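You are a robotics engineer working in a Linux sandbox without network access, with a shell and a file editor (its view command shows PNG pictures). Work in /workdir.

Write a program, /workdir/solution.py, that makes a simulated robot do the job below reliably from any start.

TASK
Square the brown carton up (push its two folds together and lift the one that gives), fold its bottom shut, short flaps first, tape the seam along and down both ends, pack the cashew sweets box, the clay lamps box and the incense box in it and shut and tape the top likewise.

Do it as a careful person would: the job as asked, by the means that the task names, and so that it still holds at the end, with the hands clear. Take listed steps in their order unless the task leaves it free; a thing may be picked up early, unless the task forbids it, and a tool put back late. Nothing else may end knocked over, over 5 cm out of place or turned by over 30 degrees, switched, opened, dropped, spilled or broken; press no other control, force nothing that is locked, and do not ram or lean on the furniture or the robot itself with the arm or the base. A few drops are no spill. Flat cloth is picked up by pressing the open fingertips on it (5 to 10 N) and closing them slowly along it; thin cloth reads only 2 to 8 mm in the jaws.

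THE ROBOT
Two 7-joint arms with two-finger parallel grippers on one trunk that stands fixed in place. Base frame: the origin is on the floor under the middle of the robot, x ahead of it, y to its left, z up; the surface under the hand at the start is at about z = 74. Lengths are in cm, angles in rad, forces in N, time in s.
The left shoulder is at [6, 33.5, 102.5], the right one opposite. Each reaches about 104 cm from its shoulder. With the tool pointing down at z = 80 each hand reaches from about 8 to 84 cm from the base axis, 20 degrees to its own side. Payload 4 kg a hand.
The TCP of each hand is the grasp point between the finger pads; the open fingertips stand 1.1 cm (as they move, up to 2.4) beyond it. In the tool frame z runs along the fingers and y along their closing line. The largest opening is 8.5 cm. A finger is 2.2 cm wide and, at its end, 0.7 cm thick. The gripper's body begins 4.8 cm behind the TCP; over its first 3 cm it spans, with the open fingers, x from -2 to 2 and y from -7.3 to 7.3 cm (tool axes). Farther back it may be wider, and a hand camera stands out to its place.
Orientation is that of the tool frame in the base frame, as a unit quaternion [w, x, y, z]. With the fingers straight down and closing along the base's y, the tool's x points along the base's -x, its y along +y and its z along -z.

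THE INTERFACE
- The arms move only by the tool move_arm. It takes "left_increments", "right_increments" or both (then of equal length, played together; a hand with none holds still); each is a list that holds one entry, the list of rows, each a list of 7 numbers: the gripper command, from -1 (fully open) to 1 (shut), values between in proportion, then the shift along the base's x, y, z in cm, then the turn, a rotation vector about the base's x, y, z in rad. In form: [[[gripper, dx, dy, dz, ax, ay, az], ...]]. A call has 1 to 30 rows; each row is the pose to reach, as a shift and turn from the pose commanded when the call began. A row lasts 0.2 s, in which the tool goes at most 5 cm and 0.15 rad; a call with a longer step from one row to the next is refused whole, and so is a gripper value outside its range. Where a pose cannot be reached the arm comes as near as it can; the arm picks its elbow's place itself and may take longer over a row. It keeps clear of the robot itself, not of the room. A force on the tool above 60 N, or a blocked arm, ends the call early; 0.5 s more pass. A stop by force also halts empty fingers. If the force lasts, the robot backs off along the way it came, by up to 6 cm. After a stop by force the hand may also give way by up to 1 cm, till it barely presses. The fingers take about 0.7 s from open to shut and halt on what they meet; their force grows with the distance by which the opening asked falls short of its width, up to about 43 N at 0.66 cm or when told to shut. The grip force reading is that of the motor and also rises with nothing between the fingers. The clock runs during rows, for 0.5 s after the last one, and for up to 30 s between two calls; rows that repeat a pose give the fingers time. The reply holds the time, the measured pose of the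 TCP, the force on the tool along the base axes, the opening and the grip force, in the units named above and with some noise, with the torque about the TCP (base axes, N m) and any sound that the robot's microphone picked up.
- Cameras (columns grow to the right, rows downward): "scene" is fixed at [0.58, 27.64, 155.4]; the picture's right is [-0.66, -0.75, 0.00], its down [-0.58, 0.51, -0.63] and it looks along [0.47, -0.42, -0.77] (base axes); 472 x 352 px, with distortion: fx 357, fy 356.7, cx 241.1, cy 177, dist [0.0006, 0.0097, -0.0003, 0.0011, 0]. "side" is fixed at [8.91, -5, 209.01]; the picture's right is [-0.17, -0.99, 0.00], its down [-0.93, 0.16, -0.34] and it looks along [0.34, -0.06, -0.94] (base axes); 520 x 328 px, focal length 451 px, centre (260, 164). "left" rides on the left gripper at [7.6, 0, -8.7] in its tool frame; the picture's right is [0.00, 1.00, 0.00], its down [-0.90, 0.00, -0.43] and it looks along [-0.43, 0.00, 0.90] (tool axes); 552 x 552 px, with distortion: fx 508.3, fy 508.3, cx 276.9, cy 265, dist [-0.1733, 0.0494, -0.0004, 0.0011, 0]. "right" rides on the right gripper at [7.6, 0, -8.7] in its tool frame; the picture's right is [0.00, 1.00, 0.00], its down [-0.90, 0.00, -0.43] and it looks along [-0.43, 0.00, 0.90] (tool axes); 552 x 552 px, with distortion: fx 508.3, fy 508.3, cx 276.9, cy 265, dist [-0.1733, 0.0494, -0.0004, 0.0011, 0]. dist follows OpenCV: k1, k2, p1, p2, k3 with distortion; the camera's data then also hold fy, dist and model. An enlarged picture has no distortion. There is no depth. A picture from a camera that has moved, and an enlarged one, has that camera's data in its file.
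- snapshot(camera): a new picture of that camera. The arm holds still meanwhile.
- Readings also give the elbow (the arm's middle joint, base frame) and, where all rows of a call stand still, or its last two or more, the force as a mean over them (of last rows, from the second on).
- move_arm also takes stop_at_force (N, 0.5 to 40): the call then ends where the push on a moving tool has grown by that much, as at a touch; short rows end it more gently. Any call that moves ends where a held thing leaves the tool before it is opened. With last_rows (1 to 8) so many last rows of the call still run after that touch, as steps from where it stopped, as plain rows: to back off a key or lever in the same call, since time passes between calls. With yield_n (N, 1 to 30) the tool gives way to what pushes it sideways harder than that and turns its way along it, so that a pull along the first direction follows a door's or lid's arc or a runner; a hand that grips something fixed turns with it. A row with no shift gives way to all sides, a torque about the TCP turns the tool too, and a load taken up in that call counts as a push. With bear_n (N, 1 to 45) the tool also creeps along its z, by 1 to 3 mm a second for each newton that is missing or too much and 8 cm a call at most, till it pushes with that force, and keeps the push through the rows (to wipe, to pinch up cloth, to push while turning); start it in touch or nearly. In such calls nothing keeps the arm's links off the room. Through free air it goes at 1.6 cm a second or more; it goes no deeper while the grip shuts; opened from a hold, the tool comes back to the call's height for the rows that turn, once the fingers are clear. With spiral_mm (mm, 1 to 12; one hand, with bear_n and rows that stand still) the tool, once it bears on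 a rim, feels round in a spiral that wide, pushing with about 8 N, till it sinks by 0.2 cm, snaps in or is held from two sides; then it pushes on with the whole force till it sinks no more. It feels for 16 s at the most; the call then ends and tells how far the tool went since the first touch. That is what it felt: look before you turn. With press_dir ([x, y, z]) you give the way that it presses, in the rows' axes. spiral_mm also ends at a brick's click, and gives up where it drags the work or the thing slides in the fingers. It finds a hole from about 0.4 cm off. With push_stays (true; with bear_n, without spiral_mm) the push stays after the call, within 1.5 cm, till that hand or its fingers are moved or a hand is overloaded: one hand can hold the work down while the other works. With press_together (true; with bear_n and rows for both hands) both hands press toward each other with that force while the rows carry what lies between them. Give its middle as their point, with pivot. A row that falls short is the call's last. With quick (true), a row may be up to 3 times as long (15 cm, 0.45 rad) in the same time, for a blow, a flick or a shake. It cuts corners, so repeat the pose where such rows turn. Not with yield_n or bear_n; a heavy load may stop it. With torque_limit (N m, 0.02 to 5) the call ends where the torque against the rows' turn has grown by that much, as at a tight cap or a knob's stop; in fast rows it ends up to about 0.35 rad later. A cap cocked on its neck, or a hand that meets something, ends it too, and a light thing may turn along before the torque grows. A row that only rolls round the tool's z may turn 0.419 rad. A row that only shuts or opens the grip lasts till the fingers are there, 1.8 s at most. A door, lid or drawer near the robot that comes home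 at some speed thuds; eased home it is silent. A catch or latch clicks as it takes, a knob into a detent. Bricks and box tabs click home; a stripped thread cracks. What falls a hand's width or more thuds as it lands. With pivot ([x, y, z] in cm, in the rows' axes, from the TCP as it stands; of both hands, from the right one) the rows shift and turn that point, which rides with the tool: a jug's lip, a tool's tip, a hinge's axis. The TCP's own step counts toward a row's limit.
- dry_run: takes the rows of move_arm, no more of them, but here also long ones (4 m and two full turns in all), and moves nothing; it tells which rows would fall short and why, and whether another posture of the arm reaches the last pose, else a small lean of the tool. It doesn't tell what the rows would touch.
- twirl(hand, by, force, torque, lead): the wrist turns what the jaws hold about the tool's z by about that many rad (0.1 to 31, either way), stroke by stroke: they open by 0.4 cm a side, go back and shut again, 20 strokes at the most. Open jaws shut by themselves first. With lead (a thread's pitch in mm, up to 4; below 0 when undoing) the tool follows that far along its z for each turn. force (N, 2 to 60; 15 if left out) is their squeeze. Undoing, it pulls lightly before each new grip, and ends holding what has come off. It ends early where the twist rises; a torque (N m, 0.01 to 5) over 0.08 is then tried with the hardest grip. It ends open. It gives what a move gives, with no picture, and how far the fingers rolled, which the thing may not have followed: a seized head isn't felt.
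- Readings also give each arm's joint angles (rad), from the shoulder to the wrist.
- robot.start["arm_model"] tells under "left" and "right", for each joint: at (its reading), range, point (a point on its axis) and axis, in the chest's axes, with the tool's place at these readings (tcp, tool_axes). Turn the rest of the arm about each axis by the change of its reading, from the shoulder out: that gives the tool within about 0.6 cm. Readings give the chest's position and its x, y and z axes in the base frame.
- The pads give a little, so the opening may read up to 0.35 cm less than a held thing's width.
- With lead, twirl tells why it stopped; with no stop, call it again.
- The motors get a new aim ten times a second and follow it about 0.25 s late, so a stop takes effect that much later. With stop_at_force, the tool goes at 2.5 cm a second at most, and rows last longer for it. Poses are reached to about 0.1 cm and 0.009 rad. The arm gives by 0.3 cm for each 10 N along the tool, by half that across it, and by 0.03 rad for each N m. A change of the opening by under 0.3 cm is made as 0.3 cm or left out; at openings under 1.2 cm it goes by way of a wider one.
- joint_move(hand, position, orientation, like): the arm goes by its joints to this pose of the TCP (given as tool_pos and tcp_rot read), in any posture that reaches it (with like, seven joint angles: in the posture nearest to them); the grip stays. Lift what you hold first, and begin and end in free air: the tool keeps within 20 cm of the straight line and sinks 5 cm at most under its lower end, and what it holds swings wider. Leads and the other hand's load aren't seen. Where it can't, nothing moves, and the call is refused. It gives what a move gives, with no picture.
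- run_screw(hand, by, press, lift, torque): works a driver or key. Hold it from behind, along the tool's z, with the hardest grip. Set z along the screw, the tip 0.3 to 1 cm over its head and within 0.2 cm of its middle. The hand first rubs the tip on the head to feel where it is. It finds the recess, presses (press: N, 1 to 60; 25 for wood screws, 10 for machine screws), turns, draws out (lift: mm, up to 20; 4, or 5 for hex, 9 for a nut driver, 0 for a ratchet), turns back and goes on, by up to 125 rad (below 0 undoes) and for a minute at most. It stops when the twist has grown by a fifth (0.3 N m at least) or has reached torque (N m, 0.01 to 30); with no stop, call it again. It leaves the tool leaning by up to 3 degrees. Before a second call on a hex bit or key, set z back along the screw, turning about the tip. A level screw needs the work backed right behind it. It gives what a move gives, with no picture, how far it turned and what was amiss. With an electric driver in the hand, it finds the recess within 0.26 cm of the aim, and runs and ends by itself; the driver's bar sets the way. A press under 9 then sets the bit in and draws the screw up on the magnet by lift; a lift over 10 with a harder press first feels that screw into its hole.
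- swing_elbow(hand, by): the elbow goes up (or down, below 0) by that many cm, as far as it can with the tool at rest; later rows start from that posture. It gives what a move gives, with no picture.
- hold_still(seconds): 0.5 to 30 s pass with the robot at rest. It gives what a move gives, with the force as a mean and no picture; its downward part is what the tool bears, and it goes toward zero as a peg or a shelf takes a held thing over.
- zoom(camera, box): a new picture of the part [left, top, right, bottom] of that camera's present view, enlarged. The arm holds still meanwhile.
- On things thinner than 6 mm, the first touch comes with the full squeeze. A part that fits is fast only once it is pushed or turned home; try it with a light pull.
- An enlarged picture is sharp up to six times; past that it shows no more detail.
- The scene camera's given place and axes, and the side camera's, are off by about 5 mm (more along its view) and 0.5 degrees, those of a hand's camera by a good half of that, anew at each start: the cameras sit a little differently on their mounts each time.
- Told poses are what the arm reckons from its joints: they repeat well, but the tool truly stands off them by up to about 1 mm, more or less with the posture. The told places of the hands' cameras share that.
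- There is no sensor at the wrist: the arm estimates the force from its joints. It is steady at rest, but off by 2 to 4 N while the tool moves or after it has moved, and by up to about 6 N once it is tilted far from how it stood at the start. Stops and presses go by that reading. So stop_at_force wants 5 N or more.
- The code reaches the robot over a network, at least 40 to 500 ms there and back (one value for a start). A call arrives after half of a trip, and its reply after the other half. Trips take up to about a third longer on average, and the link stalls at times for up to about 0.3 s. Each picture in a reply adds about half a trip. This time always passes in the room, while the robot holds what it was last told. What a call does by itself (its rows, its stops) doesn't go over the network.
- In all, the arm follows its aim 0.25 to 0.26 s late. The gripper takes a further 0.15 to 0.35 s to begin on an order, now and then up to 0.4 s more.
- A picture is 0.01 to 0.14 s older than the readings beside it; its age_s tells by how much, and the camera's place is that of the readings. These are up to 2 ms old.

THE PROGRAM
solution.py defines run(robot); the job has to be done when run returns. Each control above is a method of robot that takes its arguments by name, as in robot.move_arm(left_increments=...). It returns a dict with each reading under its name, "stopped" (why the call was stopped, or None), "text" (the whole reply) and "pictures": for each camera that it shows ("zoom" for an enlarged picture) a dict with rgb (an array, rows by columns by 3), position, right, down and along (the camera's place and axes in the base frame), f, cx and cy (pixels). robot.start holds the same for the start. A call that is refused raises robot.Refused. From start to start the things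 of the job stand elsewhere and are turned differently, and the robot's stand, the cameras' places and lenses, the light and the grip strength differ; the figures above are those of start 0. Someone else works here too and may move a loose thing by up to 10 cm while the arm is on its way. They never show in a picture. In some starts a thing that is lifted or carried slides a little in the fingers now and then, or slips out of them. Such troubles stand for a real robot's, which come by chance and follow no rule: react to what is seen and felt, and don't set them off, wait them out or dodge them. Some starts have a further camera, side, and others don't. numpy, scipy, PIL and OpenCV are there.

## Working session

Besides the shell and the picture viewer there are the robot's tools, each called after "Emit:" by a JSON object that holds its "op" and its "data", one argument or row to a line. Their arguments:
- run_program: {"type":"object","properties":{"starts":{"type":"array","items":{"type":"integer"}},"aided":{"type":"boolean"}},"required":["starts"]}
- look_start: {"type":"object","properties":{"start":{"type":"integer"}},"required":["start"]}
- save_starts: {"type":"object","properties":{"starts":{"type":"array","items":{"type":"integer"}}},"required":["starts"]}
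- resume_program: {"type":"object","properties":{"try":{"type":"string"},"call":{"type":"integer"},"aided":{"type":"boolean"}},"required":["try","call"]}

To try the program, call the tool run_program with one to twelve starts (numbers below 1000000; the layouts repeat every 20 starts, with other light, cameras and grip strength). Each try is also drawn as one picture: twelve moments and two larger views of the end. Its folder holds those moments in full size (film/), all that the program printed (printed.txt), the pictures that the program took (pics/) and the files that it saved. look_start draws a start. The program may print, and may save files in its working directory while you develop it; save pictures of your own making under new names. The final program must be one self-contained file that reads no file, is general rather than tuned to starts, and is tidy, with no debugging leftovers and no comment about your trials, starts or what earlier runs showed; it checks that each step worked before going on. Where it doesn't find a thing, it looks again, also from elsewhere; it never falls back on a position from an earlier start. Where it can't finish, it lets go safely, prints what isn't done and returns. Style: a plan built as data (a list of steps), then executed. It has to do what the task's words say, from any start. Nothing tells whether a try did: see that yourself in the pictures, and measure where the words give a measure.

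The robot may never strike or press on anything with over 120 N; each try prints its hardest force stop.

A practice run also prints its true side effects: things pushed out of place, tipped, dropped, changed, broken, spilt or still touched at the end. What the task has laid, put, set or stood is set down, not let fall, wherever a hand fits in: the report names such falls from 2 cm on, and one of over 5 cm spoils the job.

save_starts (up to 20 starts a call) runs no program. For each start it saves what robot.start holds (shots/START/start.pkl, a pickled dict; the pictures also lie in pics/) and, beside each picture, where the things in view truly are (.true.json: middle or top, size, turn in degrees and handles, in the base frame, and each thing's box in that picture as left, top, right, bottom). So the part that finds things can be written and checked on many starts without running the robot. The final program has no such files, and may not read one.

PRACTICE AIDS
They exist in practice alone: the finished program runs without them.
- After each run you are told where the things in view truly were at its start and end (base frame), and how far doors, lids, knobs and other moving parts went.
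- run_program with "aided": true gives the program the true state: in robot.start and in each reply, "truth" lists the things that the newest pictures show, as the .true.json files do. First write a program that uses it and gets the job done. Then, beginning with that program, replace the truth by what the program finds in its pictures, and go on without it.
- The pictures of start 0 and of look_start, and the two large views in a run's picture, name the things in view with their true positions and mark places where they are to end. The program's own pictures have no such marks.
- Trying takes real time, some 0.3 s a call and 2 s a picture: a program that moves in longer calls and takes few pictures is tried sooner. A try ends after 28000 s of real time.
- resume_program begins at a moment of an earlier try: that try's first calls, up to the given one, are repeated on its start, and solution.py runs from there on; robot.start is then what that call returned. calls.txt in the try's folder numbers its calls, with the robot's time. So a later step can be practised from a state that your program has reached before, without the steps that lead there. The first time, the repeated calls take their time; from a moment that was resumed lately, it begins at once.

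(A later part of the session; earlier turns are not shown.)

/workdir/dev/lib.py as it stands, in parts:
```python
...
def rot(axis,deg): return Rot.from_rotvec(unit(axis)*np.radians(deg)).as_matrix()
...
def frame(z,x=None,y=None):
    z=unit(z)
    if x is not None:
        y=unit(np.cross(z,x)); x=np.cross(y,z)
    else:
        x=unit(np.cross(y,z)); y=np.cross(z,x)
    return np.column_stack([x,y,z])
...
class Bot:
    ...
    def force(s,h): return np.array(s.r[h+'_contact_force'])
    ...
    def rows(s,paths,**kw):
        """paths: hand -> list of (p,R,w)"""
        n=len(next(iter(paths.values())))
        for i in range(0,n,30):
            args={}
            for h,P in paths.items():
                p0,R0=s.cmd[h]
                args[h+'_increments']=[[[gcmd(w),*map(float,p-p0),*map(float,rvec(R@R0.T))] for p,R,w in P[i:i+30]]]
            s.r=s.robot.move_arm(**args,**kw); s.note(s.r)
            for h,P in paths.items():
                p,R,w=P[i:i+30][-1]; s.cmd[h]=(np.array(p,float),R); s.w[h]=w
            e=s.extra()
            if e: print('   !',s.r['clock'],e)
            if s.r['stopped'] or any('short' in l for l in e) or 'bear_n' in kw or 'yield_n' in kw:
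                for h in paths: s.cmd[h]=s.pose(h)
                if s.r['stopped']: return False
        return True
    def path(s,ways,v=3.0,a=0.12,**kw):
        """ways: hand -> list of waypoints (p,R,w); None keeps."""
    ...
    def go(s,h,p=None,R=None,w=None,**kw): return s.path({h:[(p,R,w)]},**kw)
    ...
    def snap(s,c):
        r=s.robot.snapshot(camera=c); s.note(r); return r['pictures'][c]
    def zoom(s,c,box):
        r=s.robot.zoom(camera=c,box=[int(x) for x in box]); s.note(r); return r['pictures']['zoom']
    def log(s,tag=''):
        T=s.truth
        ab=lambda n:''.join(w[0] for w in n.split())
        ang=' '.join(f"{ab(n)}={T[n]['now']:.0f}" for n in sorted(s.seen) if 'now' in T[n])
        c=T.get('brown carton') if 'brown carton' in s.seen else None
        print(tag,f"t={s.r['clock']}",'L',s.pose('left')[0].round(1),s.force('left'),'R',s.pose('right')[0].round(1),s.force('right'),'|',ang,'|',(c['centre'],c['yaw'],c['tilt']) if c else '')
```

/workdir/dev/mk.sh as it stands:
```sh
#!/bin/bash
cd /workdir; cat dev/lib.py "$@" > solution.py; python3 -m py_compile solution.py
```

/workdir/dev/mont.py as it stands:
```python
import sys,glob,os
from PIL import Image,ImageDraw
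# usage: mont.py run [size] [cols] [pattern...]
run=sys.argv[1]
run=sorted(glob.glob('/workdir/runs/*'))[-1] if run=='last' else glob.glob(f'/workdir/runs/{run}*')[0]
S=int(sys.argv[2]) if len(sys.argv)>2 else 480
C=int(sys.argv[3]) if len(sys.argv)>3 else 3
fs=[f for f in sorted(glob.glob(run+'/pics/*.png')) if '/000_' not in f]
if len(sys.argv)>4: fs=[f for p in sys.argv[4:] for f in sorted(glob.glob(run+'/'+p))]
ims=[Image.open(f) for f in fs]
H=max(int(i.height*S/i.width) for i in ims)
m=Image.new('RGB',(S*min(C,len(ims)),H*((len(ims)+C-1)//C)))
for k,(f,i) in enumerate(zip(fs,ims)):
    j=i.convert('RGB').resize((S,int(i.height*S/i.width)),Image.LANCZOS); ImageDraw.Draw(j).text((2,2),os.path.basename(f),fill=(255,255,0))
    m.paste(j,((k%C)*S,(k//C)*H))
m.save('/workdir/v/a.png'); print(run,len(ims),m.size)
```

Emit:
{"op": "run_program", "data": {
  "starts": [13],
  "aided": true
}}

```text
start 13: the program ran to its end; ended at 32 s after 20 calls; force stops 0; side effects: gift carton left is still touched; picture: runs/004_start13/film.png
truly, at the start (base frame, cm): brown carton middle [46.5, -6.5, 74.2], turned -90.0 degrees; cashew sweets box middle [35.6, 21.0, 75.7], turned 167.0 degrees; brown carton inside top [42.0, -6.5, 82.8], turned -90.0 degrees; clay lamps box middle [47.0, 25.9, 75.9], turned 86.0 degrees; incense box middle [65.8, 23.6, 75.2], turned -157.0 degrees; brown carton back wall middle [46.5, -23.5, 75.2], turned to 178.0 degrees (shut 90.0, open 0.0); brown carton left wall middle [46.5, -3.0, 74.9], turned to 2.0 degrees (shut 90.0, open 0.0); brown carton back bottom flap middle [37.1, -23.5, 75.2], turned to 0.0 degrees (shut 90.0, open 0.0); brown carton front bottom flap middle [37.1, -6.5, 74.2], turned to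 0.0 degrees (shut 90.0, open 0.0); brown carton left bottom flap middle [37.5, -3.0, 74.9], turned to 0.0 degrees (shut 90.0, open 0.0); brown carton back top flap middle [55.9, -23.5, 75.2], turned to 0.0 degrees (shut 90.0, open 0.0); brown carton front top flap middle [55.9, -6.5, 74.2], turned to 0.0 degrees (shut 90.0, open 0.0); brown carton left top flap middle [55.5, -3.0, 74.9], turned to 0.0 degrees (shut 90.0, open 0.0)
truly, at the end (base frame, cm): brown carton middle [46.5, -5.7, 74.2], turned -90.0 degrees; cashew sweets box middle [35.6, 21.0, 75.7], turned 167.0 degrees; brown carton inside top [42.0, -5.7, 82.8], turned -90.0 degrees; clay lamps box middle [47.0, 25.9, 75.9], turned 86.0 degrees; incense box middle [65.8, 23.6, 75.2], turned -157.0 degrees; brown carton left wall middle [46.5, -2.1, 74.9], turned to 2.0 degrees (shut 90.0, open 0.0); brown carton left bottom flap middle [37.5, -2.1, 74.9], turned to 0.0 degrees (shut 90.0, open 0.0); brown carton left top flap middle [55.5, -2.1, 74.9], turned to 0.0 degrees (shut 90.0, open 0.0); brown carton back wall middle [46.5, -22.6, 75.2], turned to 178.0 degrees (shut 90.0, open 0.0); brown carton front bottom flap middle [37.1, -5.6, 74.2], turned to 0.0 degrees (shut 90.0, open 0.0); brown carton front top flap middle [55.9, -5.7, 74.2], turned to -0.0 degrees (shut 90.0, open 0.0); brown carton back top flap middle [55.9, -22.7, 75.2], turned to 0.0 degrees (shut 90.0, open 0.0); brown carton back bottom flap middle [37.1, -22.6, 75.2], turned to 0.0 degrees (shut 90.0, open 0.0); red tape gun middle [48.9, -50.6, 76.9], turned 10.0 degrees; carton leaflet middle [85.9, -15.0, 87.3], turned -90.0 degrees
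truly, parts that move: brown carton back wall turns from 90 (shut) to 0 (open) degrees: 178 at the start, 178 to 178 on the way, 178 at the end; brown carton left wall turns from 90 (shut) to 0 (open) degrees: 2 at the start, 2 to 2 on the way, 2 at the end; brown carton back bottom flap turns from 90 (shut) to 0 (open) degrees: 0 at the start, 0 to 0 on the way, 0 at the end; brown carton front bottom flap turns from 90 (shut) to 0 (open) degrees: 0 at the start, 0 to 0 on the way, 0 at the end; brown carton left bottom flap turns from 90 (shut) to 0 (open) degrees: 0 at the start, 0 to 0 on the way, 0 at the end; brown carton back top flap turns from 90 (shut) to 0 (open) degrees: 0 at the start, 0 to 0 on the way, 0 at the end; brown carton front top flap turns from 90 (shut) to 0 (open) degrees: 0 at the start, 0 to 0 on the way, -0 at the end; brown carton left top flap turns from 90 (shut) to 0 (open) degrees: 0 at the start, 0 to 0 on the way, 0 at the end
[[-1.   -0.    0.  ]
 [-0.    0.57 -0.82]
 [ 0.   -0.82 -0.57]]
down t=5.2 L [46.5  8.2 76.1] [3.3 0.7 1.8] R [ 46.5 -37.2  76.6] [ 0.  -0.4  0.9] | bbf=0 btf=0 bw=178 fbf=0 ftf=0 lbf=0 ltf=0 lw=2 | ([46.5, -6.5, 74.2], -90.0, 0)
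push 29.7 t=7.4 L [46.5  8.2 76.1] [3.1 0.3 2. ] R [ 46.5 -36.4  76.7] [ 0.9 -1.3  0.2] | bbf=0 btf=0 bw=178 fbf=0 ftf=0 lbf=0 ltf=0 lw=2 | ([46.5, -6.2, 74.2], -90.0, 0)
push 29.3 t=8.8 L [46.5  8.2 76.1] [3.  0.4 1.9] R [ 46.5 -36.   76.7] [ 0.4 -1.5 -0.2] | bbf=0 btf=0 bw=178 fbf=0 ftf=0 lbf=0 ltf=0 lw=2 | ([46.5, -5.8, 74.2], -90.0, 0)
push 29.0 t=10.0 L [46.5  8.2 76.2] [3.1 1.6 2. ] R [ 46.5 -35.8  76.7] [ 0.1 -3.3  0.6] | bbf=0 btf=0 bw=178 fbf=0 ftf=0 lbf=0 ltf=0 lw=2 | ([46.5, -5.6, 74.2], -90.0, 0)
th 6 t=12.0 L [46.5  8.2 76.1] [3.4 1.4 1.6] R [ 46.5 -35.7  77.6] [ 1.8  0.5 -1.9] | bbf=0 btf=0 bw=178 fbf=0 ftf=0 lbf=0 ltf=0 lw=2 | ([46.5, -5.6, 74.2], -90.0, 0)
th 12 t=14.0 L [46.5  8.2 76.1] [3.2 0.9 1.8] R [ 46.5 -35.5  79.4] [ 1.6 -1.5 -0.9] | bbf=0 btf=0 bw=178 fbf=0 ftf=0 lbf=0 ltf=0 lw=2 | ([46.5, -5.6, 74.2], -90.0, 0)
th 25 t=16.7 L [46.5  8.2 76.1] [3.2 1.1 1.6] R [ 46.5 -34.3  82.7] [ 1.   0.  -0.5] | bbf=0 btf=0 bw=178 fbf=0 ftf=0 lbf=0 ltf=0 lw=2 | ([46.5, -5.6, 74.2], -90.0, 0)
th 45 t=18.7 L [46.5  8.2 76.1] [3.4 0.9 1.4] R [ 46.5 -31.   87.2] [ 2.4 -1.4 -1.3] | bbf=0 btf=0 bw=178 fbf=0 ftf=0 lbf=0 ltf=0 lw=2 | ([46.5, -5.6, 74.2], -90.0, 0)
th 70 t=21.4 L [46.5  8.2 76.1] [3.2 1.1 1.4] R [ 46.5 -25.   90.9] [ 1.3 -0.4 -0.7] | bbf=0 btf=0 bw=178 fbf=0 ftf=0 lbf=0 ltf=0 lw=2 | ([46.5, -5.7, 74.2], -90.0, 0)
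th 90 t=23.5 L [46.5  8.2 76.1] [3.4 1.1 1.4] R [ 46.5 -19.3  92. ] [ 1.8  0.4 -0.3] | bbf=0 btf=0 bw=178 fbf=0 ftf=0 lbf=0 ltf=0 lw=2 | ([46.5, -5.7, 74.2], -90.0, 0)
back 80 t=26.0 L [46.5  8.2 76.1] [3.3 1.  1.6] R [ 46.5 -22.2  91.7] [ 0.8  1.  -1.9] | bbf=0 btf=0 bw=178 fbf=0 ftf=0 lbf=0 ltf=0 lw=2 | ([46.5, -5.7, 74.2], -90.0, 0)
back 70 t=27.6 L [46.5  8.2 76.1] [3.3 1.3 1.4] R [ 46.5 -25.   90.9] [ 1.5  1.4 -0.8] | bbf=0 btf=0 bw=178 fbf=0 ftf=0 lbf=0 ltf=0 lw=2 | ([46.5, -5.7, 74.2], -90.0, 0)
back 60 t=29.1 L [46.5  8.2 76.1] [3.2 1.1 1.6] R [ 46.5 -27.7  89.6] [ 1.3  1.4 -0.9] | bbf=0 btf=0 bw=178 fbf=0 ftf=0 lbf=0 ltf=0 lw=2 | ([46.5, -5.7, 74.2], -90.0, 0)
back 50 t=30.7 L [46.5  8.2 76.1] [3.3 1.  1.3] R [ 46.5 -29.9  88. ] [ 0.9  1.6 -1. ] | bbf=0 btf=0 bw=178 fbf=0 ftf=-0 lbf=0 ltf=0 lw=2 | ([46.5, -5.7, 74.2], -90.0, 0)
```

```bash
cd /workdir; python3 dev/mont.py last 472 3
```

```text
/workdir/runs/004_start13 5 (1416, 704)
```

View /workdir/v/a.png

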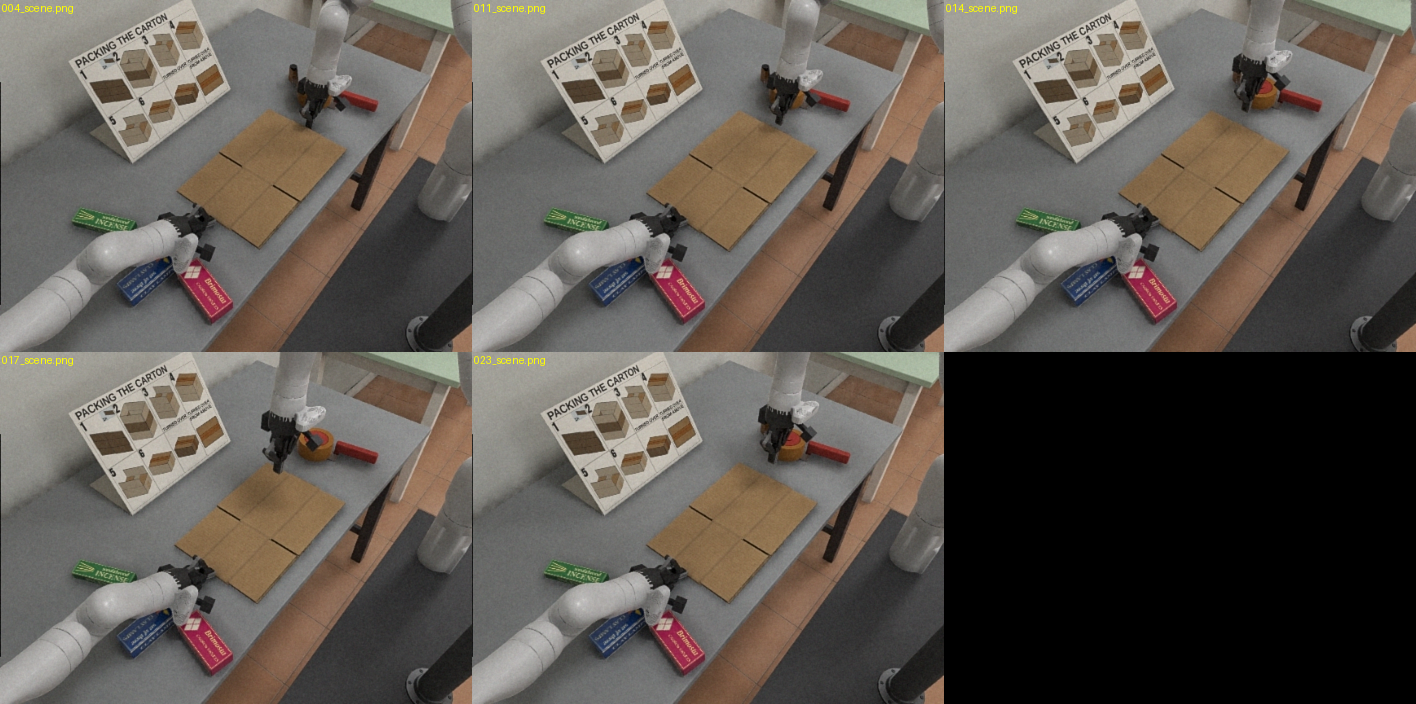

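```bash
cd /workdir && cat > dev/e2.py <<'EOF'
def run(robot):
    b=Bot(robot)
    c=b.truth['brown carton']; C=np.array(c['centre']); C[2]=74; u=rot(Z,c['yaw'])@X; v=np.cross(Z,u)
    RL=frame(rot(v,-55)@-Z,x=-v)
    RR=frame(rot(v,5)@-Z,x=-v)
    tcp=lambda tip,R: tip-2.4*R[:,2]
    tl=C-12.8*u+0.75*Z
    tr=C+30.5*u+0.25*Z
    b.path({'left':[(tcp(tl+8*Z,RL),RL,0)],'right':[(tcp(tr+8*Z,RR),RR,0)]})
    b.path({'left':[(tcp(tl,RL),RL,0)],'right':[(tcp(tr,RR),RR,0)]},v=1.5)
    b.log('down')
    b.go('right',tcp(C+26*u+0.25*Z,RR),v=0.25,stop_at_force=12); b.log('push')
    t0=b.cmd['right'][0]+2.4*RR[:,2]-0.2*u
    def off(th):
        t=np.radians(th)
        return (17*np.cos(t)+0.35*np.sin(t))*u+(17*np.sin(t)-0.35*np.cos(t)-min(th,60)/60*1.2)*Z
    tip=lambda th: t0+off(th)-off(2)
    last=2
    for th in (6,12,25,45,70,90):
        b.path({'right':[(tcp(tip(t),RR),) for t in np.linspace(last,th,6)[1:]]}); last=th
        b.log(f'th {th}')
        if th in (12,45,90): b.snap('scene')
    for th in (80,70,60,50):
        b.path({'right':[(tcp(tip(t),RR),) for t in np.linspace(last,th,4)[1:]]}); last=th
        b.log(f'back {th}')
    b.snap('scene')
EOF
dev/mk.sh dev/e2.py
```

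```text
(no output)
```

Emit:
{"op": "run_program", "data": {
  "starts": [13],
  "aided": true
}}

```text
start 13: the program ran to its end; ended at 31 s after 17 calls; force stops 0; side effects: none; picture: runs/005_start13/film.png
truly, at the start (base frame, cm): brown carton middle [46.5, -6.5, 74.2], turned -90.0 degrees; cashew sweets box middle [35.6, 21.0, 75.7], turned 167.0 degrees; brown carton inside top [42.0, -6.5, 82.8], turned -90.0 degrees; clay lamps box middle [47.0, 25.9, 75.9], turned 86.0 degrees; incense box middle [65.8, 23.6, 75.2], turned -157.0 degrees; brown carton back wall middle [46.5, -23.5, 75.2], turned to 178.0 degrees (shut 90.0, open 0.0); brown carton left wall middle [46.5, -3.0, 74.9], turned to 2.0 degrees (shut 90.0, open 0.0); brown carton back bottom flap middle [37.1, -23.5, 75.2], turned to 0.0 degrees (shut 90.0, open 0.0); brown carton front bottom flap middle [37.1, -6.5, 74.2], turned to 0.0 degrees (shut 90.0, open 0.0); brown carton left bottom flap middle [37.5, -3.0, 74.9], turned to 0.0 degrees (shut 90.0, open 0.0); brown carton back top flap middle [55.9, -23.5, 75.2], turned to 0.0 degrees (shut 90.0, open 0.0); brown carton front top flap middle [55.9, -6.5, 74.2], turned to 0.0 degrees (shut 90.0, open 0.0); brown carton left top flap middle [55.5, -3.0, 74.9], turned to 0.0 degrees (shut 90.0, open 0.0)
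truly, at the end (base frame, cm): brown carton middle [46.5, -5.2, 74.2], turned -90.0 degrees; cashew sweets box middle [35.6, 21.0, 75.7], turned 167.0 degrees; brown carton inside top [42.0, -5.2, 82.8], turned -90.0 degrees; clay lamps box middle [47.0, 25.9, 75.9], turned 86.0 degrees; incense box middle [65.8, 23.6, 75.2], turned -157.0 degrees; brown carton left wall middle [46.5, -1.6, 74.9], turned to 2.0 degrees (shut 90.0, open 0.0); brown carton left top flap middle [55.5, -1.6, 74.9], turned to 0.0 degrees (shut 90.0, open 0.0); brown carton left bottom flap middle [37.5, -1.7, 74.9], turned to 0.0 degrees (shut 90.0, open 0.0); brown carton back wall middle [46.5, -22.1, 75.2], turned to 178.0 degrees (shut 90.0, open 0.0); brown carton front top flap middle [55.9, -5.1, 74.2], turned to 0.0 degrees (shut 90.0, open 0.0); brown carton front bottom flap middle [37.1, -5.2, 74.2], turned to 0.0 degrees (shut 90.0, open 0.0); brown carton back bottom flap middle [37.2, -22.2, 75.2], turned to 0.0 degrees (shut 90.0, open 0.0); brown carton back top flap middle [55.9, -22.1, 75.2], turned to 0.0 degrees (shut 90.0, open 0.0); red tape gun middle [48.9, -50.6, 76.9], turned 10.0 degrees; carton leaflet middle [85.9, -15.0, 87.3], turned -90.0 degrees
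truly, parts that move: brown carton back wall turns from 90 (shut) to 0 (open) degrees: 178 at the start, 178 to 178 on the way, 178 at the end; brown carton left wall turns from 90 (shut) to 0 (open) degrees: 2 at the start, 2 to 2 on the way, 2 at the end; brown carton back bottom flap turns from 90 (shut) to 0 (open) degrees: 0 at the start, 0 to 0 on the way, 0 at the end; brown carton front bottom flap turns from 90 (shut) to 0 (open) degrees: 0 at the start, 0 to 0 on the way, 0 at the end; brown carton left bottom flap turns from 90 (shut) to 0 (open) degrees: 0 at the start, 0 to 0 on the way, 0 at the end; brown carton back top flap turns from 90 (shut) to 0 (open) degrees: 0 at the start, 0 to 0 on the way, 0 at the end; brown carton front top flap turns from 90 (shut) to 0 (open) degrees: 0 at the start, 0 to 0 on the way, 0 at the end; brown carton left top flap turns from 90 (shut) to 0 (open) degrees: 0 at the start, 0 to 0 on the way, 0 at the end
down t=5.5 L [46.5  8.2 76.1] [ 2.3 -1.1  1.9] R [ 46.4 -37.2  76.6] [ 1.7 -0.5  1.3] | bbf=0 btf=0 bw=178 fbf=0 ftf=0 lbf=0 ltf=0 lw=2 | ([46.5, -6.5, 74.2], -90.0, 0)
   ! 9.0 ["stopped in row 12 (right hand): the force on the tool changed by as much as was asked; the commanded pose now lies on the row's line, as far along as the tool got"]
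push t=9.0 L [46.7  8.7 76.2] [ 2.5 -0.8  2.1] R [ 46.5 -35.4  76.7] [ 1.1 -1.  -0.1] | bbf=0 btf=0 bw=178 fbf=0 ftf=0 lbf=0 ltf=0 lw=2 | ([46.5, -5.1, 74.2], -90.0, 0)
th 6 t=11.0 L [46.7  8.7 76.2] [ 3.4 -1.1  1.9] R [ 46.5 -35.1  77.7] [ 0.5 -1.3 -3. ] | bbf=0 btf=0 bw=178 fbf=0 ftf=0 lbf=0 ltf=0 lw=2 | ([46.5, -5.1, 74.2], -90.0, 0)
th 12 t=13.0 L [46.7  8.7 76.2] [ 3.4 -1.5  2. ] R [ 46.5 -34.8  79.4] [ 1.7 -1.6 -1.3] | bbf=0 btf=0 bw=178 fbf=0 ftf=0 lbf=0 ltf=0 lw=2 | ([46.5, -5.1, 74.2], -90.0, 0)
th 25 t=15.8 L [46.7  8.7 76.2] [ 3.2 -1.6  1.9] R [ 46.5 -33.7  82.8] [ 1.9 -1.1 -1.5] | bbf=0 btf=0 bw=178 fbf=0 ftf=0 lbf=0 ltf=0 lw=2 | ([46.5, -5.1, 74.2], -90.0, 0)
th 45 t=17.8 L [46.7  8.7 76.2] [ 3.2 -1.7  1.9] R [ 46.5 -30.3  87.3] [-0.7 -4.  -1.4] | bbf=0 btf=0 bw=178 fbf=0 ftf=0 lbf=0 ltf=0 lw=2 | ([46.5, -5.1, 74.2], -90.0, 0)
th 70 t=20.6 L [46.7  8.7 76.2] [ 3.1 -1.7  1.8] R [ 46.4 -24.3  91.1] [ 2.1  0.1 -2.2] | bbf=0 btf=0 bw=178 fbf=0 ftf=0 lbf=0 ltf=0 lw=2 | ([46.5, -5.1, 74.2], -90.0, 0)
th 90 t=22.7 L [46.7  8.7 76.2] [ 3.5 -1.6  1.9] R [ 46.5 -18.5  92.2] [ 2.8 -1.8 -0.4] | bbf=0 btf=0 bw=178 fbf=0 ftf=0 lbf=0 ltf=0 lw=2 | ([46.5, -5.1, 74.2], -90.0, 0)
back 80 t=25.2 L [46.7  8.7 76.2] [ 3.4 -1.3  2. ] R [ 46.4 -21.4  92. ] [1.5 0.1 0. ] | bbf=0 btf=0 bw=178 fbf=0 ftf=0 lbf=0 ltf=0 lw=2 | ([46.5, -5.1, 74.2], -90.0, 0)
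back 70 t=26.8 L [46.7  8.7 76.2] [ 3.4 -1.6  1.7] R [ 46.4 -24.3  91.1] [1.1 1.2 0.2] | bbf=0 btf=0 bw=178 fbf=0 ftf=0 lbf=0 ltf=0 lw=2 | ([46.5, -5.2, 74.2], -90.0, 0)
back 60 t=28.4 L [46.7  8.7 76.2] [ 3.3 -1.3  1.9] R [ 46.5 -26.9  89.8] [ 1.6  2.3 -1.2] | bbf=0 btf=0 bw=178 fbf=0 ftf=0 lbf=0 ltf=0 lw=2 | ([46.5, -5.2, 74.2], -90.0, 0)
back 50 t=30.0 L [46.7  8.7 76.2] [ 3.5 -1.7  1.8] R [ 46.4 -29.3  88.2] [ 2.8 -0.5 -1.5] | bbf=0 btf=0 bw=178 fbf=0 ftf=0 lbf=0 ltf=0 lw=2 | ([46.5, -5.2, 74.2], -90.0, 0)
```

```bash
cd /workdir; python3 dev/mont.py last 472 4
```

```text
/workdir/runs/005_start13 4 (1888, 352)
```

View /workdir/v/a.png

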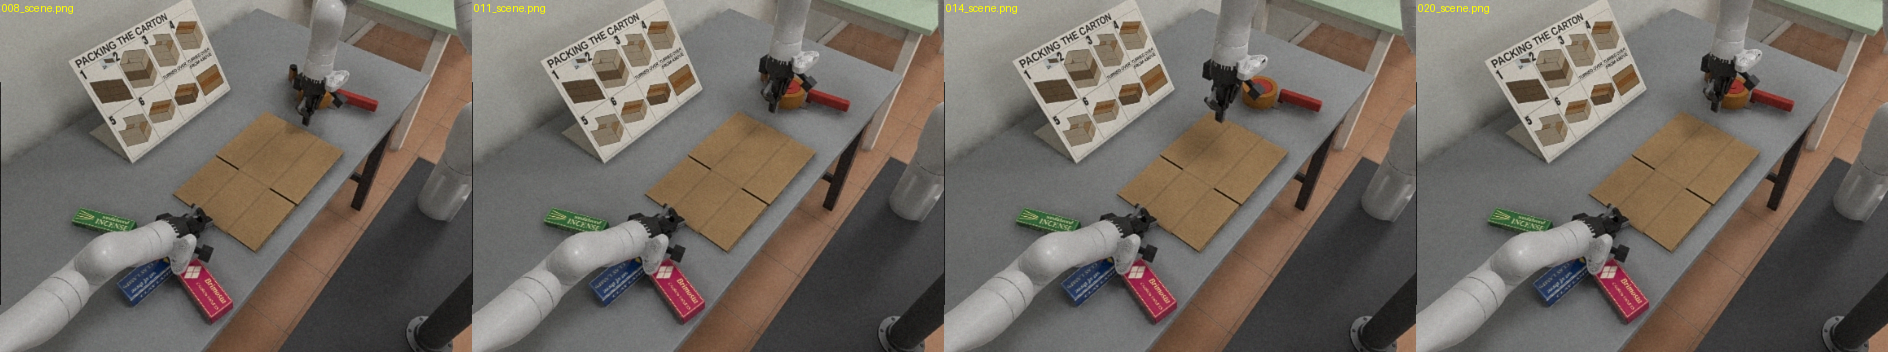

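```bash
cd /workdir && sed -i "s/                for h in paths: s.cmd\[h\]=s.pose(h)/                for h in (HANDS if s.r['stopped'] else paths): s.cmd[h]=s.pose(h)/" dev/lib.py && cat > dev/e2.py <<'EOF'
def run(robot):
    b=Bot(robot)
    c=b.truth['brown carton']; C=np.array(c['centre']); C[2]=74; u=rot(Z,c['yaw'])@X; v=np.cross(Z,u)
    RL=frame(rot(v,-55)@-Z,x=-v)
    RR=frame(rot(v,22)@-Z,x=-v)
    tcp=lambda tip,R: tip-2.4*R[:,2]
    tcr=lambda tip: tip-RR@np.array([0,-4.25,1.1])
    tl=C-12.3*u+0.75*Z
    tr=C+30*u+0.4*Z
    b.path({'left':[(tcp(tl+8*Z,RL),RL,0)],'right':[(tcr(tr+8*Z),RR,8.5)]})
    b.path({'left':[(tcp(tl,RL),RL,0)],'right':[(tcr(tr),RR,8.5)]},v=1.5)
    b.log('down')
    b.go('right',tcr(C+26*u+0.4*Z),v=0.25,stop_at_force=8); b.log('push')
    b.go('right',b.cmd['right'][0]-0.6*u,v=0.25); b.log('push')
    t0=b.cmd['right'][0]+RR@np.array([0,-4.25,1.1])
    def off(th):
        t=np.radians(th)
        return (17*np.cos(t)+0.35*np.sin(t))*u+(17*np.sin(t)-0.35*np.cos(t)-min(th,60)/60*1.2)*Z
    tip=lambda th: t0+off(th)-off(2)
    last=2
    for th in (6,12,25,45,70,90):
        b.path({'right':[(tcr(tip(t)),) for t in np.linspace(last,th,6)[1:]]}); last=th
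        b.log(f'th {th}')
        if th in (12,45,90): b.snap('scene')
    for th in (80,70,60,50):
        b.path({'right':[(tcr(tip(t)),) for t in np.linspace(last,th,4)[1:]]}); last=th
        b.log(f'back {th}')
    b.snap('scene')
EOF
dev/mk.sh dev/e2.py
```

```text
(no output)
```

Emit:
{"op": "run_program", "data": {
  "starts": [13],
  "aided": true
}}

```text
start 13: the program ran to its end; ended at 33 s after 18 calls; force stops 0; side effects: none; picture: runs/006_start13/film.png
truly, at the start (base frame, cm): brown carton middle [46.5, -6.5, 74.2], turned -90.0 degrees; cashew sweets box middle [35.6, 21.0, 75.7], turned 167.0 degrees; brown carton inside top [42.0, -6.5, 82.8], turned -90.0 degrees; clay lamps box middle [47.0, 25.9, 75.9], turned 86.0 degrees; incense box middle [65.8, 23.6, 75.2], turned -157.0 degrees; brown carton back wall middle [46.5, -23.5, 75.2], turned to 178.0 degrees (shut 90.0, open 0.0); brown carton left wall middle [46.5, -3.0, 74.9], turned to 2.0 degrees (shut 90.0, open 0.0); brown carton back bottom flap middle [37.1, -23.5, 75.2], turned to 0.0 degrees (shut 90.0, open 0.0); brown carton front bottom flap middle [37.1, -6.5, 74.2], turned to 0.0 degrees (shut 90.0, open 0.0); brown carton left bottom flap middle [37.5, -3.0, 74.9], turned to 0.0 degrees (shut 90.0, open 0.0); brown carton back top flap middle [55.9, -23.5, 75.2], turned to 0.0 degrees (shut 90.0, open 0.0); brown carton front top flap middle [55.9, -6.5, 74.2], turned to 0.0 degrees (shut 90.0, open 0.0); brown carton left top flap middle [55.5, -3.0, 74.9], turned to 0.0 degrees (shut 90.0, open 0.0)
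truly, at the end (base frame, cm): brown carton middle [47.0, -1.0, 74.2], turned -92.0 degrees; cashew sweets box middle [35.6, 21.0, 75.7], turned 167.0 degrees; brown carton inside top [42.6, -0.8, 82.9], turned -92.0 degrees; clay lamps box middle [46.9, 27.1, 75.9], turned 87.0 degrees; incense box middle [65.8, 23.6, 75.2], turned -157.0 degrees; brown carton left wall middle [47.1, 2.6, 74.9], turned to 2.0 degrees (shut 90.0, open 0.0); brown carton left bottom flap middle [38.1, 2.8, 74.9], turned to 0.2 degrees (shut 90.0, open 0.0); brown carton left top flap middle [56.1, 2.3, 74.8], turned to 0.3 degrees (shut 90.0, open 0.0); brown carton front bottom flap middle [37.7, -0.7, 74.2], turned to 0.1 degrees (shut 90.0, open 0.0); brown carton front top flap middle [56.4, -1.2, 74.2], turned to 0.1 degrees (shut 90.0, open 0.0); brown carton back wall middle [46.6, -17.9, 75.2], turned to 178.0 degrees (shut 90.0, open 0.0); brown carton back top flap middle [56.0, -18.2, 75.1], turned to 0.4 degrees (shut 90.0, open 0.0); brown carton back bottom flap middle [37.2, -17.7, 75.1], turned to 0.5 degrees (shut 90.0, open 0.0); red tape gun middle [48.9, -50.6, 76.9], turned 10.0 degrees; carton leaflet middle [85.9, -15.0, 87.3], turned -90.0 degrees
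truly, parts that move: brown carton back wall turns from 90 (shut) to 0 (open) degrees: 178 at the start, 178 to 178 on the way, 178 at the end; brown carton left wall turns from 90 (shut) to 0 (open) degrees: 2 at the start, 2 to 2.1 on the way, 2 at the end; brown carton back bottom flap turns from 90 (shut) to 0 (open) degrees: 0 at the start, 0 to 0.5 on the way, 0.5 at the end; brown carton front bottom flap turns from 90 (shut) to 0 (open) degrees: 0 at the start, 0 to 0.1 on the way, 0.1 at the end; brown carton left bottom flap turns from 90 (shut) to 0 (open) degrees: 0 at the start, 0 to 0.2 on the way, 0.2 at the end; brown carton back top flap turns from 90 (shut) to 0 (open) degrees: 0 at the start, 0 to 0.4 on the way, 0.4 at the end; brown carton front top flap turns from 90 (shut) to 0 (open) degrees: 0 at the start, 0 to 0.1 on the way, 0.1 at the end; brown carton left top flap turns from 90 (shut) to 0 (open) degrees: 0 at the start, 0 to 0.3 on the way, 0.3 at the end
d in row 11 (right hand): the force on the tool changed by as much as was asked; the commanded pose now lies on the row's line, as far along as the tool got"]
push t=8.3 L [46.5  8.1 76.2] [ 2.  -0.7  1. ] R [ 46.5 -31.1  77. ] [-0.2  0.3 -1. ] | bbf=0 btf=0 bw=178 fbf=0 ftf=0 lbf=0 ltf=0 lw=2 | ([46.5, -5.8, 74.2], -90.0, 0)
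push t=9.9 L [46.6  8.3 76.2] [1.9 4.  2. ] R [ 46.5 -30.8  77. ] [-0.5 -5.3 -1.4] | bbf=0 btf=0 bw=178 fbf=0 ftf=0 lbf=0 ltf=0 lw=2 | ([46.5, -5.5, 74.2], -90.0, 0)
th 6 t=11.9 L [46.6  8.3 76.2] [1.7 4.5 2.1] R [ 46.5 -30.7  78.1] [ 0.8 -3.5 -3.6] | bbf=0 btf=0 bw=178 fbf=0 ftf=0 lbf=0 ltf=0 lw=2 | ([46.5, -5.5, 74.5], -90.0, 2)
th 12 t=13.9 L [46.7  8.4 76.2] [1.4 6.  2.4] R [ 46.5 -30.6  79.7] [ 1.2 -7.5 -1.2] | bbf=0 btf=0 bw=178 fbf=0 ftf=0 lbf=0 ltf=0 lw=2 | ([46.6, -5.4, 75.0], -90.0, 4)
th 25 t=16.6 L [46.7  8.6 76.2] [ 1.3 11.2  2.8] R [ 46.6 -29.8  83.2] [  1.  -12.2   0.3] | bbf=0 btf=0 bw=178 fbf=0 ftf=0 lbf=0 ltf=0 lw=2 | ([46.6, -5.0, 76.0], -90.0, 9)
th 45 t=18.7 L [46.9  8.7 76.8] [ 2.4 15.1 14. ] R [ 46.6 -27.   87.9] [  1.8 -22.9   3.5] | bbf=0 btf=0 bw=178 fbf=-0 ftf=-0 lbf=0 ltf=0 lw=2 | ([46.7, -3.1, 77.5], -90.0, 16)
th 70 t=21.3 L [47.2  9.2 77.4] [ 0.9 23.9 27.3] R [ 46.7 -21.3  91.9] [ -0.1 -29.9  12.1] | bbf=0 btf=0 bw=178 fbf=-0 ftf=-0 lbf=0 ltf=0 lw=2 | ([47.0, -1.2, 79.7], -91.0, 27)
   ! 23.8 ['stops so far: 1', 'stopped in row 5 (right hand): the arm was blocked (hand on something outside); the commanded pose is now the measured one']
th 90 t=23.8 L [47.3  9.7 77.8] [2.7 1.7 5.7] R [ 47.1 -20.6  92.1] [ 0.8 -0.9  0. ] | bbf=0 btf=0 bw=178 fbf=-0 ftf=-0 lbf=0 ltf=0 lw=2 | ([47.2, -0.3, 79.9], -90.0, 28)
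   ! 26.4 ['stops so far: 1']
back 80 t=26.4 L [47.7 11.2 78. ] [ 0.1 30.  15. ] R [ 46.8 -18.   92.7] [  3.  -25.9  11.2] | bbf=0 btf=0 bw=178 fbf=-0 ftf=-0 lbf=0 ltf=0 lw=2 | ([47.4, 1.7, 80.1], -91.0, 30)
   ! 28.1 ['stops so far: 1']
back 70 t=28.1 L [47.6 10.1 78. ] [ 3.3  9.3 11.2] R [ 46.5 -19.7  91.5] [ 0.6 -3.9  0.4] | bbf=0 btf=0 bw=178 fbf=-0 ftf=-0 lbf=0 ltf=0 lw=2 | ([47.2, 0.6, 79.8], -91.0, 28)
   ! 29.7 ['stops so far: 1']
back 60 t=29.7 L [47.5  9.7 77.8] [4.2 0.8 6.9] R [ 46.5 -22.1  90.2] [ 1.1  0.2 -1.8] | bbf=0 btf=0 bw=178 fbf=-0 ftf=-0 lbf=0 ltf=0 lw=2 | ([47.1, -0.1, 78.9], -91.0, 23)
   ! 31.4 ['stops so far: 1']
back 50 t=31.4 L [47.2  9.7 77.4] [ 2.5 -1.2  1. ] R [ 46.5 -24.5  88.7] [0.2 0.4 1.6] | bbf=0 btf=0 bw=178 fbf=0 ftf=0 lbf=0 ltf=0 lw=2 | ([47.0, -1.0, 74.2], -92.0, 0)
```

```bash
cd /workdir; python3 dev/mont.py last 472 4
```

```text
/workdir/runs/006_start13 4 (1888, 352)
```

View /workdir/v/a.png

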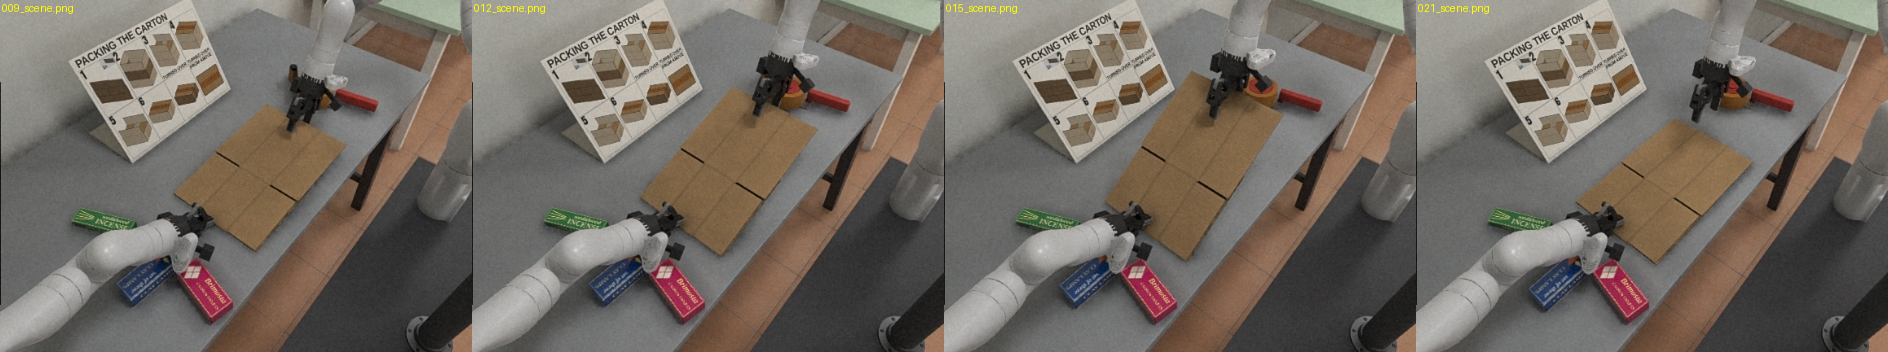

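```bash
cd /workdir && sed -i "s/{T\[n\]\['now'\]:.0f}/{T[n]['now']:g}/" dev/lib.py && cat >> dev/lib.py <<'EOF'
def project(p,P):
    d=np.asarray(P,float)-p['position']
    z=d@p['along']; x=d@p['right']/z; y=d@p['down']/z
    if 'dist' in p:
        k1,k2,p1,p2,k3=p['dist']; r2=x*x+y*y; g=1+k1*r2+k2*r2**2+k3*r2**3
        x,y=x*g+2*p1*x*y+p2*(r2+2*x*x),y*g+p1*(r2+2*y*y)+2*p2*x*y
    return np.stack([p['cx']+p['f']*x,p['cy']+p.get('fy',p['f'])*y],-1)
def zoom_at(b,cam,pic,P,half):
    uv=project(pic,P); H,W=pic['rgb'].shape[:2]; hx=half; hy=half*H/W
    x=np.clip(uv[0],hx,W-hx); y=np.clip(uv[1],hy,H-hy)
    return b.zoom(cam,[x-hx,y-hy,x+hx,y+hy])
EOF
cat > dev/e2.py <<'EOF'
def run(robot):
    b=Bot(robot)
    c=b.truth['brown carton']; C=np.array(c['centre']); C[2]=74; u=rot(Z,c['yaw'])@X; v=np.cross(Z,u)
    sc=robot.start['pictures']['scene']
    zoom_at(b,'scene',sc,C-12*u-6*v,36)
    zoom_at(b,'scene',sc,C+8*u-13*v,36)
    RL=frame(rot(v,-15)@-Z,x=-v)
    RR=frame(rot(v,15)@-Z,x=-v)
    tcl=lambda tip: tip-RL@np.array([0,4.25,1.1])
    tcr=lambda tip: tip-RR@np.array([0,-4.25,1.1])
    tl=C-12.6*u+0.25*Z
    tr=C+30*u+0.3*Z
    b.path({'left':[(tcl(tl+8*Z),RL,8.5)],'right':[(tcr(tr+8*Z),RR,8.5)]})
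    p=b.snap('right'); zoom_at(b,'right',p,C+29*u,120)
    b.path({'left':[(tcl(tl),RL,8.5)],'right':[(tcr(tr),RR,8.5)]},v=1.5)
    b.log('down')
    for k in range(12):
        b.path({'left':[(b.cmd['left'][0]+0.25*u,)],'right':[(b.cmd['right'][0]-0.25*u,)]}); b.log(f'push {k}')
        print(b.r['left_width'],b.r['right_width'])
        if b.r['stopped'] or abs(b.force('right')[1])>45: break
    b.snap('left'); b.snap('right'); b.snap('scene')
EOF
dev/mk.sh dev/e2.py
```

```text
(no output)
```

Emit:
{"op": "run_program", "data": {
  "starts": [13],
  "aided": true
}}

```text
start 13: the program ran to its end; ended at 25 s after 21 calls; force stops 0; side effects: gift carton is still touched; gift carton right is still touched; gift carton left is still touched; picture: runs/007_start13/film.png
truly, at the start (base frame, cm): brown carton middle [46.5, -6.5, 74.2], turned -90.0 degrees; cashew sweets box middle [35.6, 21.0, 75.7], turned 167.0 degrees; brown carton inside top [42.0, -6.5, 82.8], turned -90.0 degrees; clay lamps box middle [47.0, 25.9, 75.9], turned 86.0 degrees; incense box middle [65.8, 23.6, 75.2], turned -157.0 degrees; brown carton back wall middle [46.5, -23.5, 75.2], turned to 178.0 degrees (shut 90.0, open 0.0); brown carton left wall middle [46.5, -3.0, 74.9], turned to 2.0 degrees (shut 90.0, open 0.0); brown carton back bottom flap middle [37.1, -23.5, 75.2], turned to 0.0 degrees (shut 90.0, open 0.0); brown carton front bottom flap middle [37.1, -6.5, 74.2], turned to 0.0 degrees (shut 90.0, open 0.0); brown carton left bottom flap middle [37.5, -3.0, 74.9], turned to 0.0 degrees (shut 90.0, open 0.0); brown carton back top flap middle [55.9, -23.5, 75.2], turned to 0.0 degrees (shut 90.0, open 0.0); brown carton front top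 flap middle [55.9, -6.5, 74.2], turned to 0.0 degrees (shut 90.0, open 0.0); brown carton left top flap middle [55.5, -3.0, 74.9], turned to 0.0 degrees (shut 90.0, open 0.0)
truly, at the end (base frame, cm): brown carton middle [46.6, -6.5, 74.2], turned -90.0 degrees; cashew sweets box middle [35.6, 21.0, 75.7], turned 167.0 degrees; brown carton inside top [42.2, -6.5, 82.9], turned -90.0 degrees; clay lamps box middle [47.0, 25.9, 75.9], turned 86.0 degrees; incense box middle [65.8, 23.6, 75.2], turned -157.0 degrees; brown carton left wall middle [46.7, -3.0, 74.9], turned to 2.0 degrees (shut 90.0, open 0.0); brown carton back wall middle [46.5, -23.5, 75.2], turned to 178.0 degrees (shut 90.0, open 0.0); brown carton left top flap middle [55.7, -3.1, 74.9], turned to 0.0 degrees (shut 90.0, open 0.0); brown carton left bottom flap middle [37.7, -3.0, 74.9], turned to 0.0 degrees (shut 90.0, open 0.0); brown carton back top flap middle [55.9, -23.6, 75.2], turned to 0.0 degrees (shut 90.0, open 0.0); brown carton back bottom flap middle [37.2, -23.5, 75.2], turned to 0.0 degrees (shut 90.0, open 0.0); brown carton front top flap middle [56.0, -6.6, 74.2], turned to 0.0 degrees (shut 90.0, open 0.0); brown carton front bottom flap middle [37.3, -6.5, 74.2], turned to 0.0 degrees (shut 90.0, open 0.0); red tape gun middle [48.9, -50.6, 76.9], turned 10.0 degrees; carton leaflet middle [85.9, -15.0, 87.3], turned -90.0 degrees
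truly, parts that move: brown carton back wall turns from 90 (shut) to 0 (open) degrees: 178 at the start, 178 to 178 on the way, 178 at the end; brown carton left wall turns from 90 (shut) to 0 (open) degrees: 2 at the start, 2 to 2 on the way, 2 at the end; brown carton back bottom flap turns from 90 (shut) to 0 (open) degrees: 0 at the start, 0 to 0 on the way, 0 at the end; brown carton front bottom flap turns from 90 (shut) to 0 (open) degrees: 0 at the start, 0 to 0 on the way, 0 at the end; brown carton left bottom flap turns from 90 (shut) to 0 (open) degrees: 0 at the start, 0 to 0 on the way, 0 at the end; brown carton back top flap turns from 90 (shut) to 0 (open) degrees: 0 at the start, 0 to 0 on the way, 0 at the end; brown carton front top flap turns from 90 (shut) to 0 (open) degrees: 0 at the start, 0 to 0 on the way, 0 at the end; brown carton left top flap turns from 90 (shut) to 0 (open) degrees: 0 at the start, 0 to 0 on the way, 0 at the end
down t=8.0 L [46.5  2.2 76.4] [0.4 0.5 1.2] R [ 46.5 -32.7  76.4] [0.5 1.4 0.9] | bbf=0 btf=0 bw=178 fbf=0 ftf=0 lbf=0 ltf=0 lw=2 | ([46.5, -6.5, 74.2], -90.0, 0)
push 0 t=9.2 L [46.5  2.1 76.4] [0.5 1.  2.2] R [ 46.5 -32.5  76.5] [ 1.6  0.3 -0.6] | bbf=0 btf=0 bw=178 fbf=0 ftf=0 lbf=0 ltf=0 lw=2 | ([46.5, -6.5, 74.2], -90.0, 0)
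8.51 8.51
push 1 t=10.4 L [46.5  1.8 76.4] [0.5 1.  1.3] R [ 46.5 -32.2  76.5] [ 0.6 -0.4 -0.8] | bbf=0 btf=0 bw=178 fbf=0 ftf=0 lbf=0 ltf=0 lw=2 | ([46.5, -6.5, 74.2], -90.0, 0)
8.51 8.51
push 2 t=11.5 L [46.5  1.6 76.4] [1.4 1.9 2. ] R [ 46.4 -32.   76.5] [ 1.5 -0.9 -1.1] | bbf=0 btf=0 bw=178 fbf=0 ftf=0 lbf=0 ltf=0 lw=2 | ([46.5, -6.5, 74.2], -90.0, 0)
8.51 8.51
push 3 t=12.7 L [46.5  1.3 76.4] [1.3 3.  2.2] R [ 46.5 -31.8  76.5] [ 0.8 -3.6 -1. ] | bbf=0 btf=0 bw=178 fbf=0 ftf=0 lbf=0 ltf=0 lw=2 | ([46.5, -6.7, 74.2], -90.0, 0)
8.51 8.51
push 4 t=13.9 L [46.5  1.3 76.4] [1.2 5.5 2.7] R [ 46.5 -31.8  76.5] [ 1.2 -6.9 -0.9] | bbf=0 btf=0 bw=178 fbf=0 ftf=0 lbf=0 ltf=0 lw=2 | ([46.5, -6.7, 74.2], -90.0, 0)
8.51 8.51
push 5 t=15.1 L [46.6  1.3 76.4] [1.3 9.7 3.4] R [ 46.5 -31.7  76.4] [  0.3 -10.6  -0.1] | bbf=0 btf=0 bw=178 fbf=0 ftf=0 lbf=0 ltf=0 lw=2 | ([46.5, -6.7, 74.2], -90.0, 0)
8.55 8.51
push 6 t=16.3 L [46.6  1.3 76.4] [-0.2 13.7  4.2] R [ 46.5 -31.7  76.4] [  1.2 -13.7  -0.4] | bbf=0 btf=0 bw=178 fbf=0 ftf=0 lbf=0 ltf=0 lw=2 | ([46.5, -6.7, 74.2], -90.0, 0)
8.55 8.55
push 7 t=17.5 L [46.6  1.3 76.4] [ 0.7 17.4  3.2] R [ 46.5 -31.7  76.4] [  1.6 -17.2  -0.9] | bbf=0 btf=0 bw=178 fbf=0 ftf=0 lbf=0 ltf=0 lw=2 | ([46.6, -6.7, 74.2], -90.0, 0)
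8.55 8.55
push 8 t=18.7 L [46.7  1.3 76.3] [ 0.5 21.4  4.8] R [ 46.5 -31.7  76.5] [  1.2 -21.7  -1.3] | bbf=0 btf=0 bw=178 fbf=0 ftf=0 lbf=0 ltf=0 lw=2 | ([46.6, -6.7, 74.2], -90.0, 0)
8.55 8.55
push 9 t=19.9 L [46.7  1.3 76.3] [-0.2 24.2  5.7] R [ 46.6 -31.7  76.4] [  1.5 -23.9  -1.4] | bbf=0 btf=0 bw=178 fbf=0 ftf=0 lbf=0 ltf=0 lw=2 | ([46.6, -6.7, 74.2], -90.0, 0)
8.55 8.55
push 10 t=21.1 L [46.7  1.3 76.2] [-0.1 26.7  6.3] R [ 46.6 -31.6  76.4] [  1.8 -27.2  -0.8] | bbf=0 btf=0 bw=178 fbf=0 ftf=0 lbf=0 ltf=0 lw=2 | ([46.6, -6.7, 74.2], -90.0, 0)
8.55 8.55
push 11 t=22.4 L [46.7  1.4 76.2] [ 0.3 27.5  4.9] R [ 46.6 -31.5  76.4] [  1.8 -30.7  -1.1] | bbf=0 btf=0 bw=178 fbf=0 ftf=0 lbf=0 ltf=0 lw=2 | ([46.6, -6.6, 74.2], -90.0, 0)
8.55 8.55
```

```bash
cd /workdir; python3 dev/mont.py last 552 3
```

```text
/workdir/runs/007_start13 7 (1656, 1656)
```

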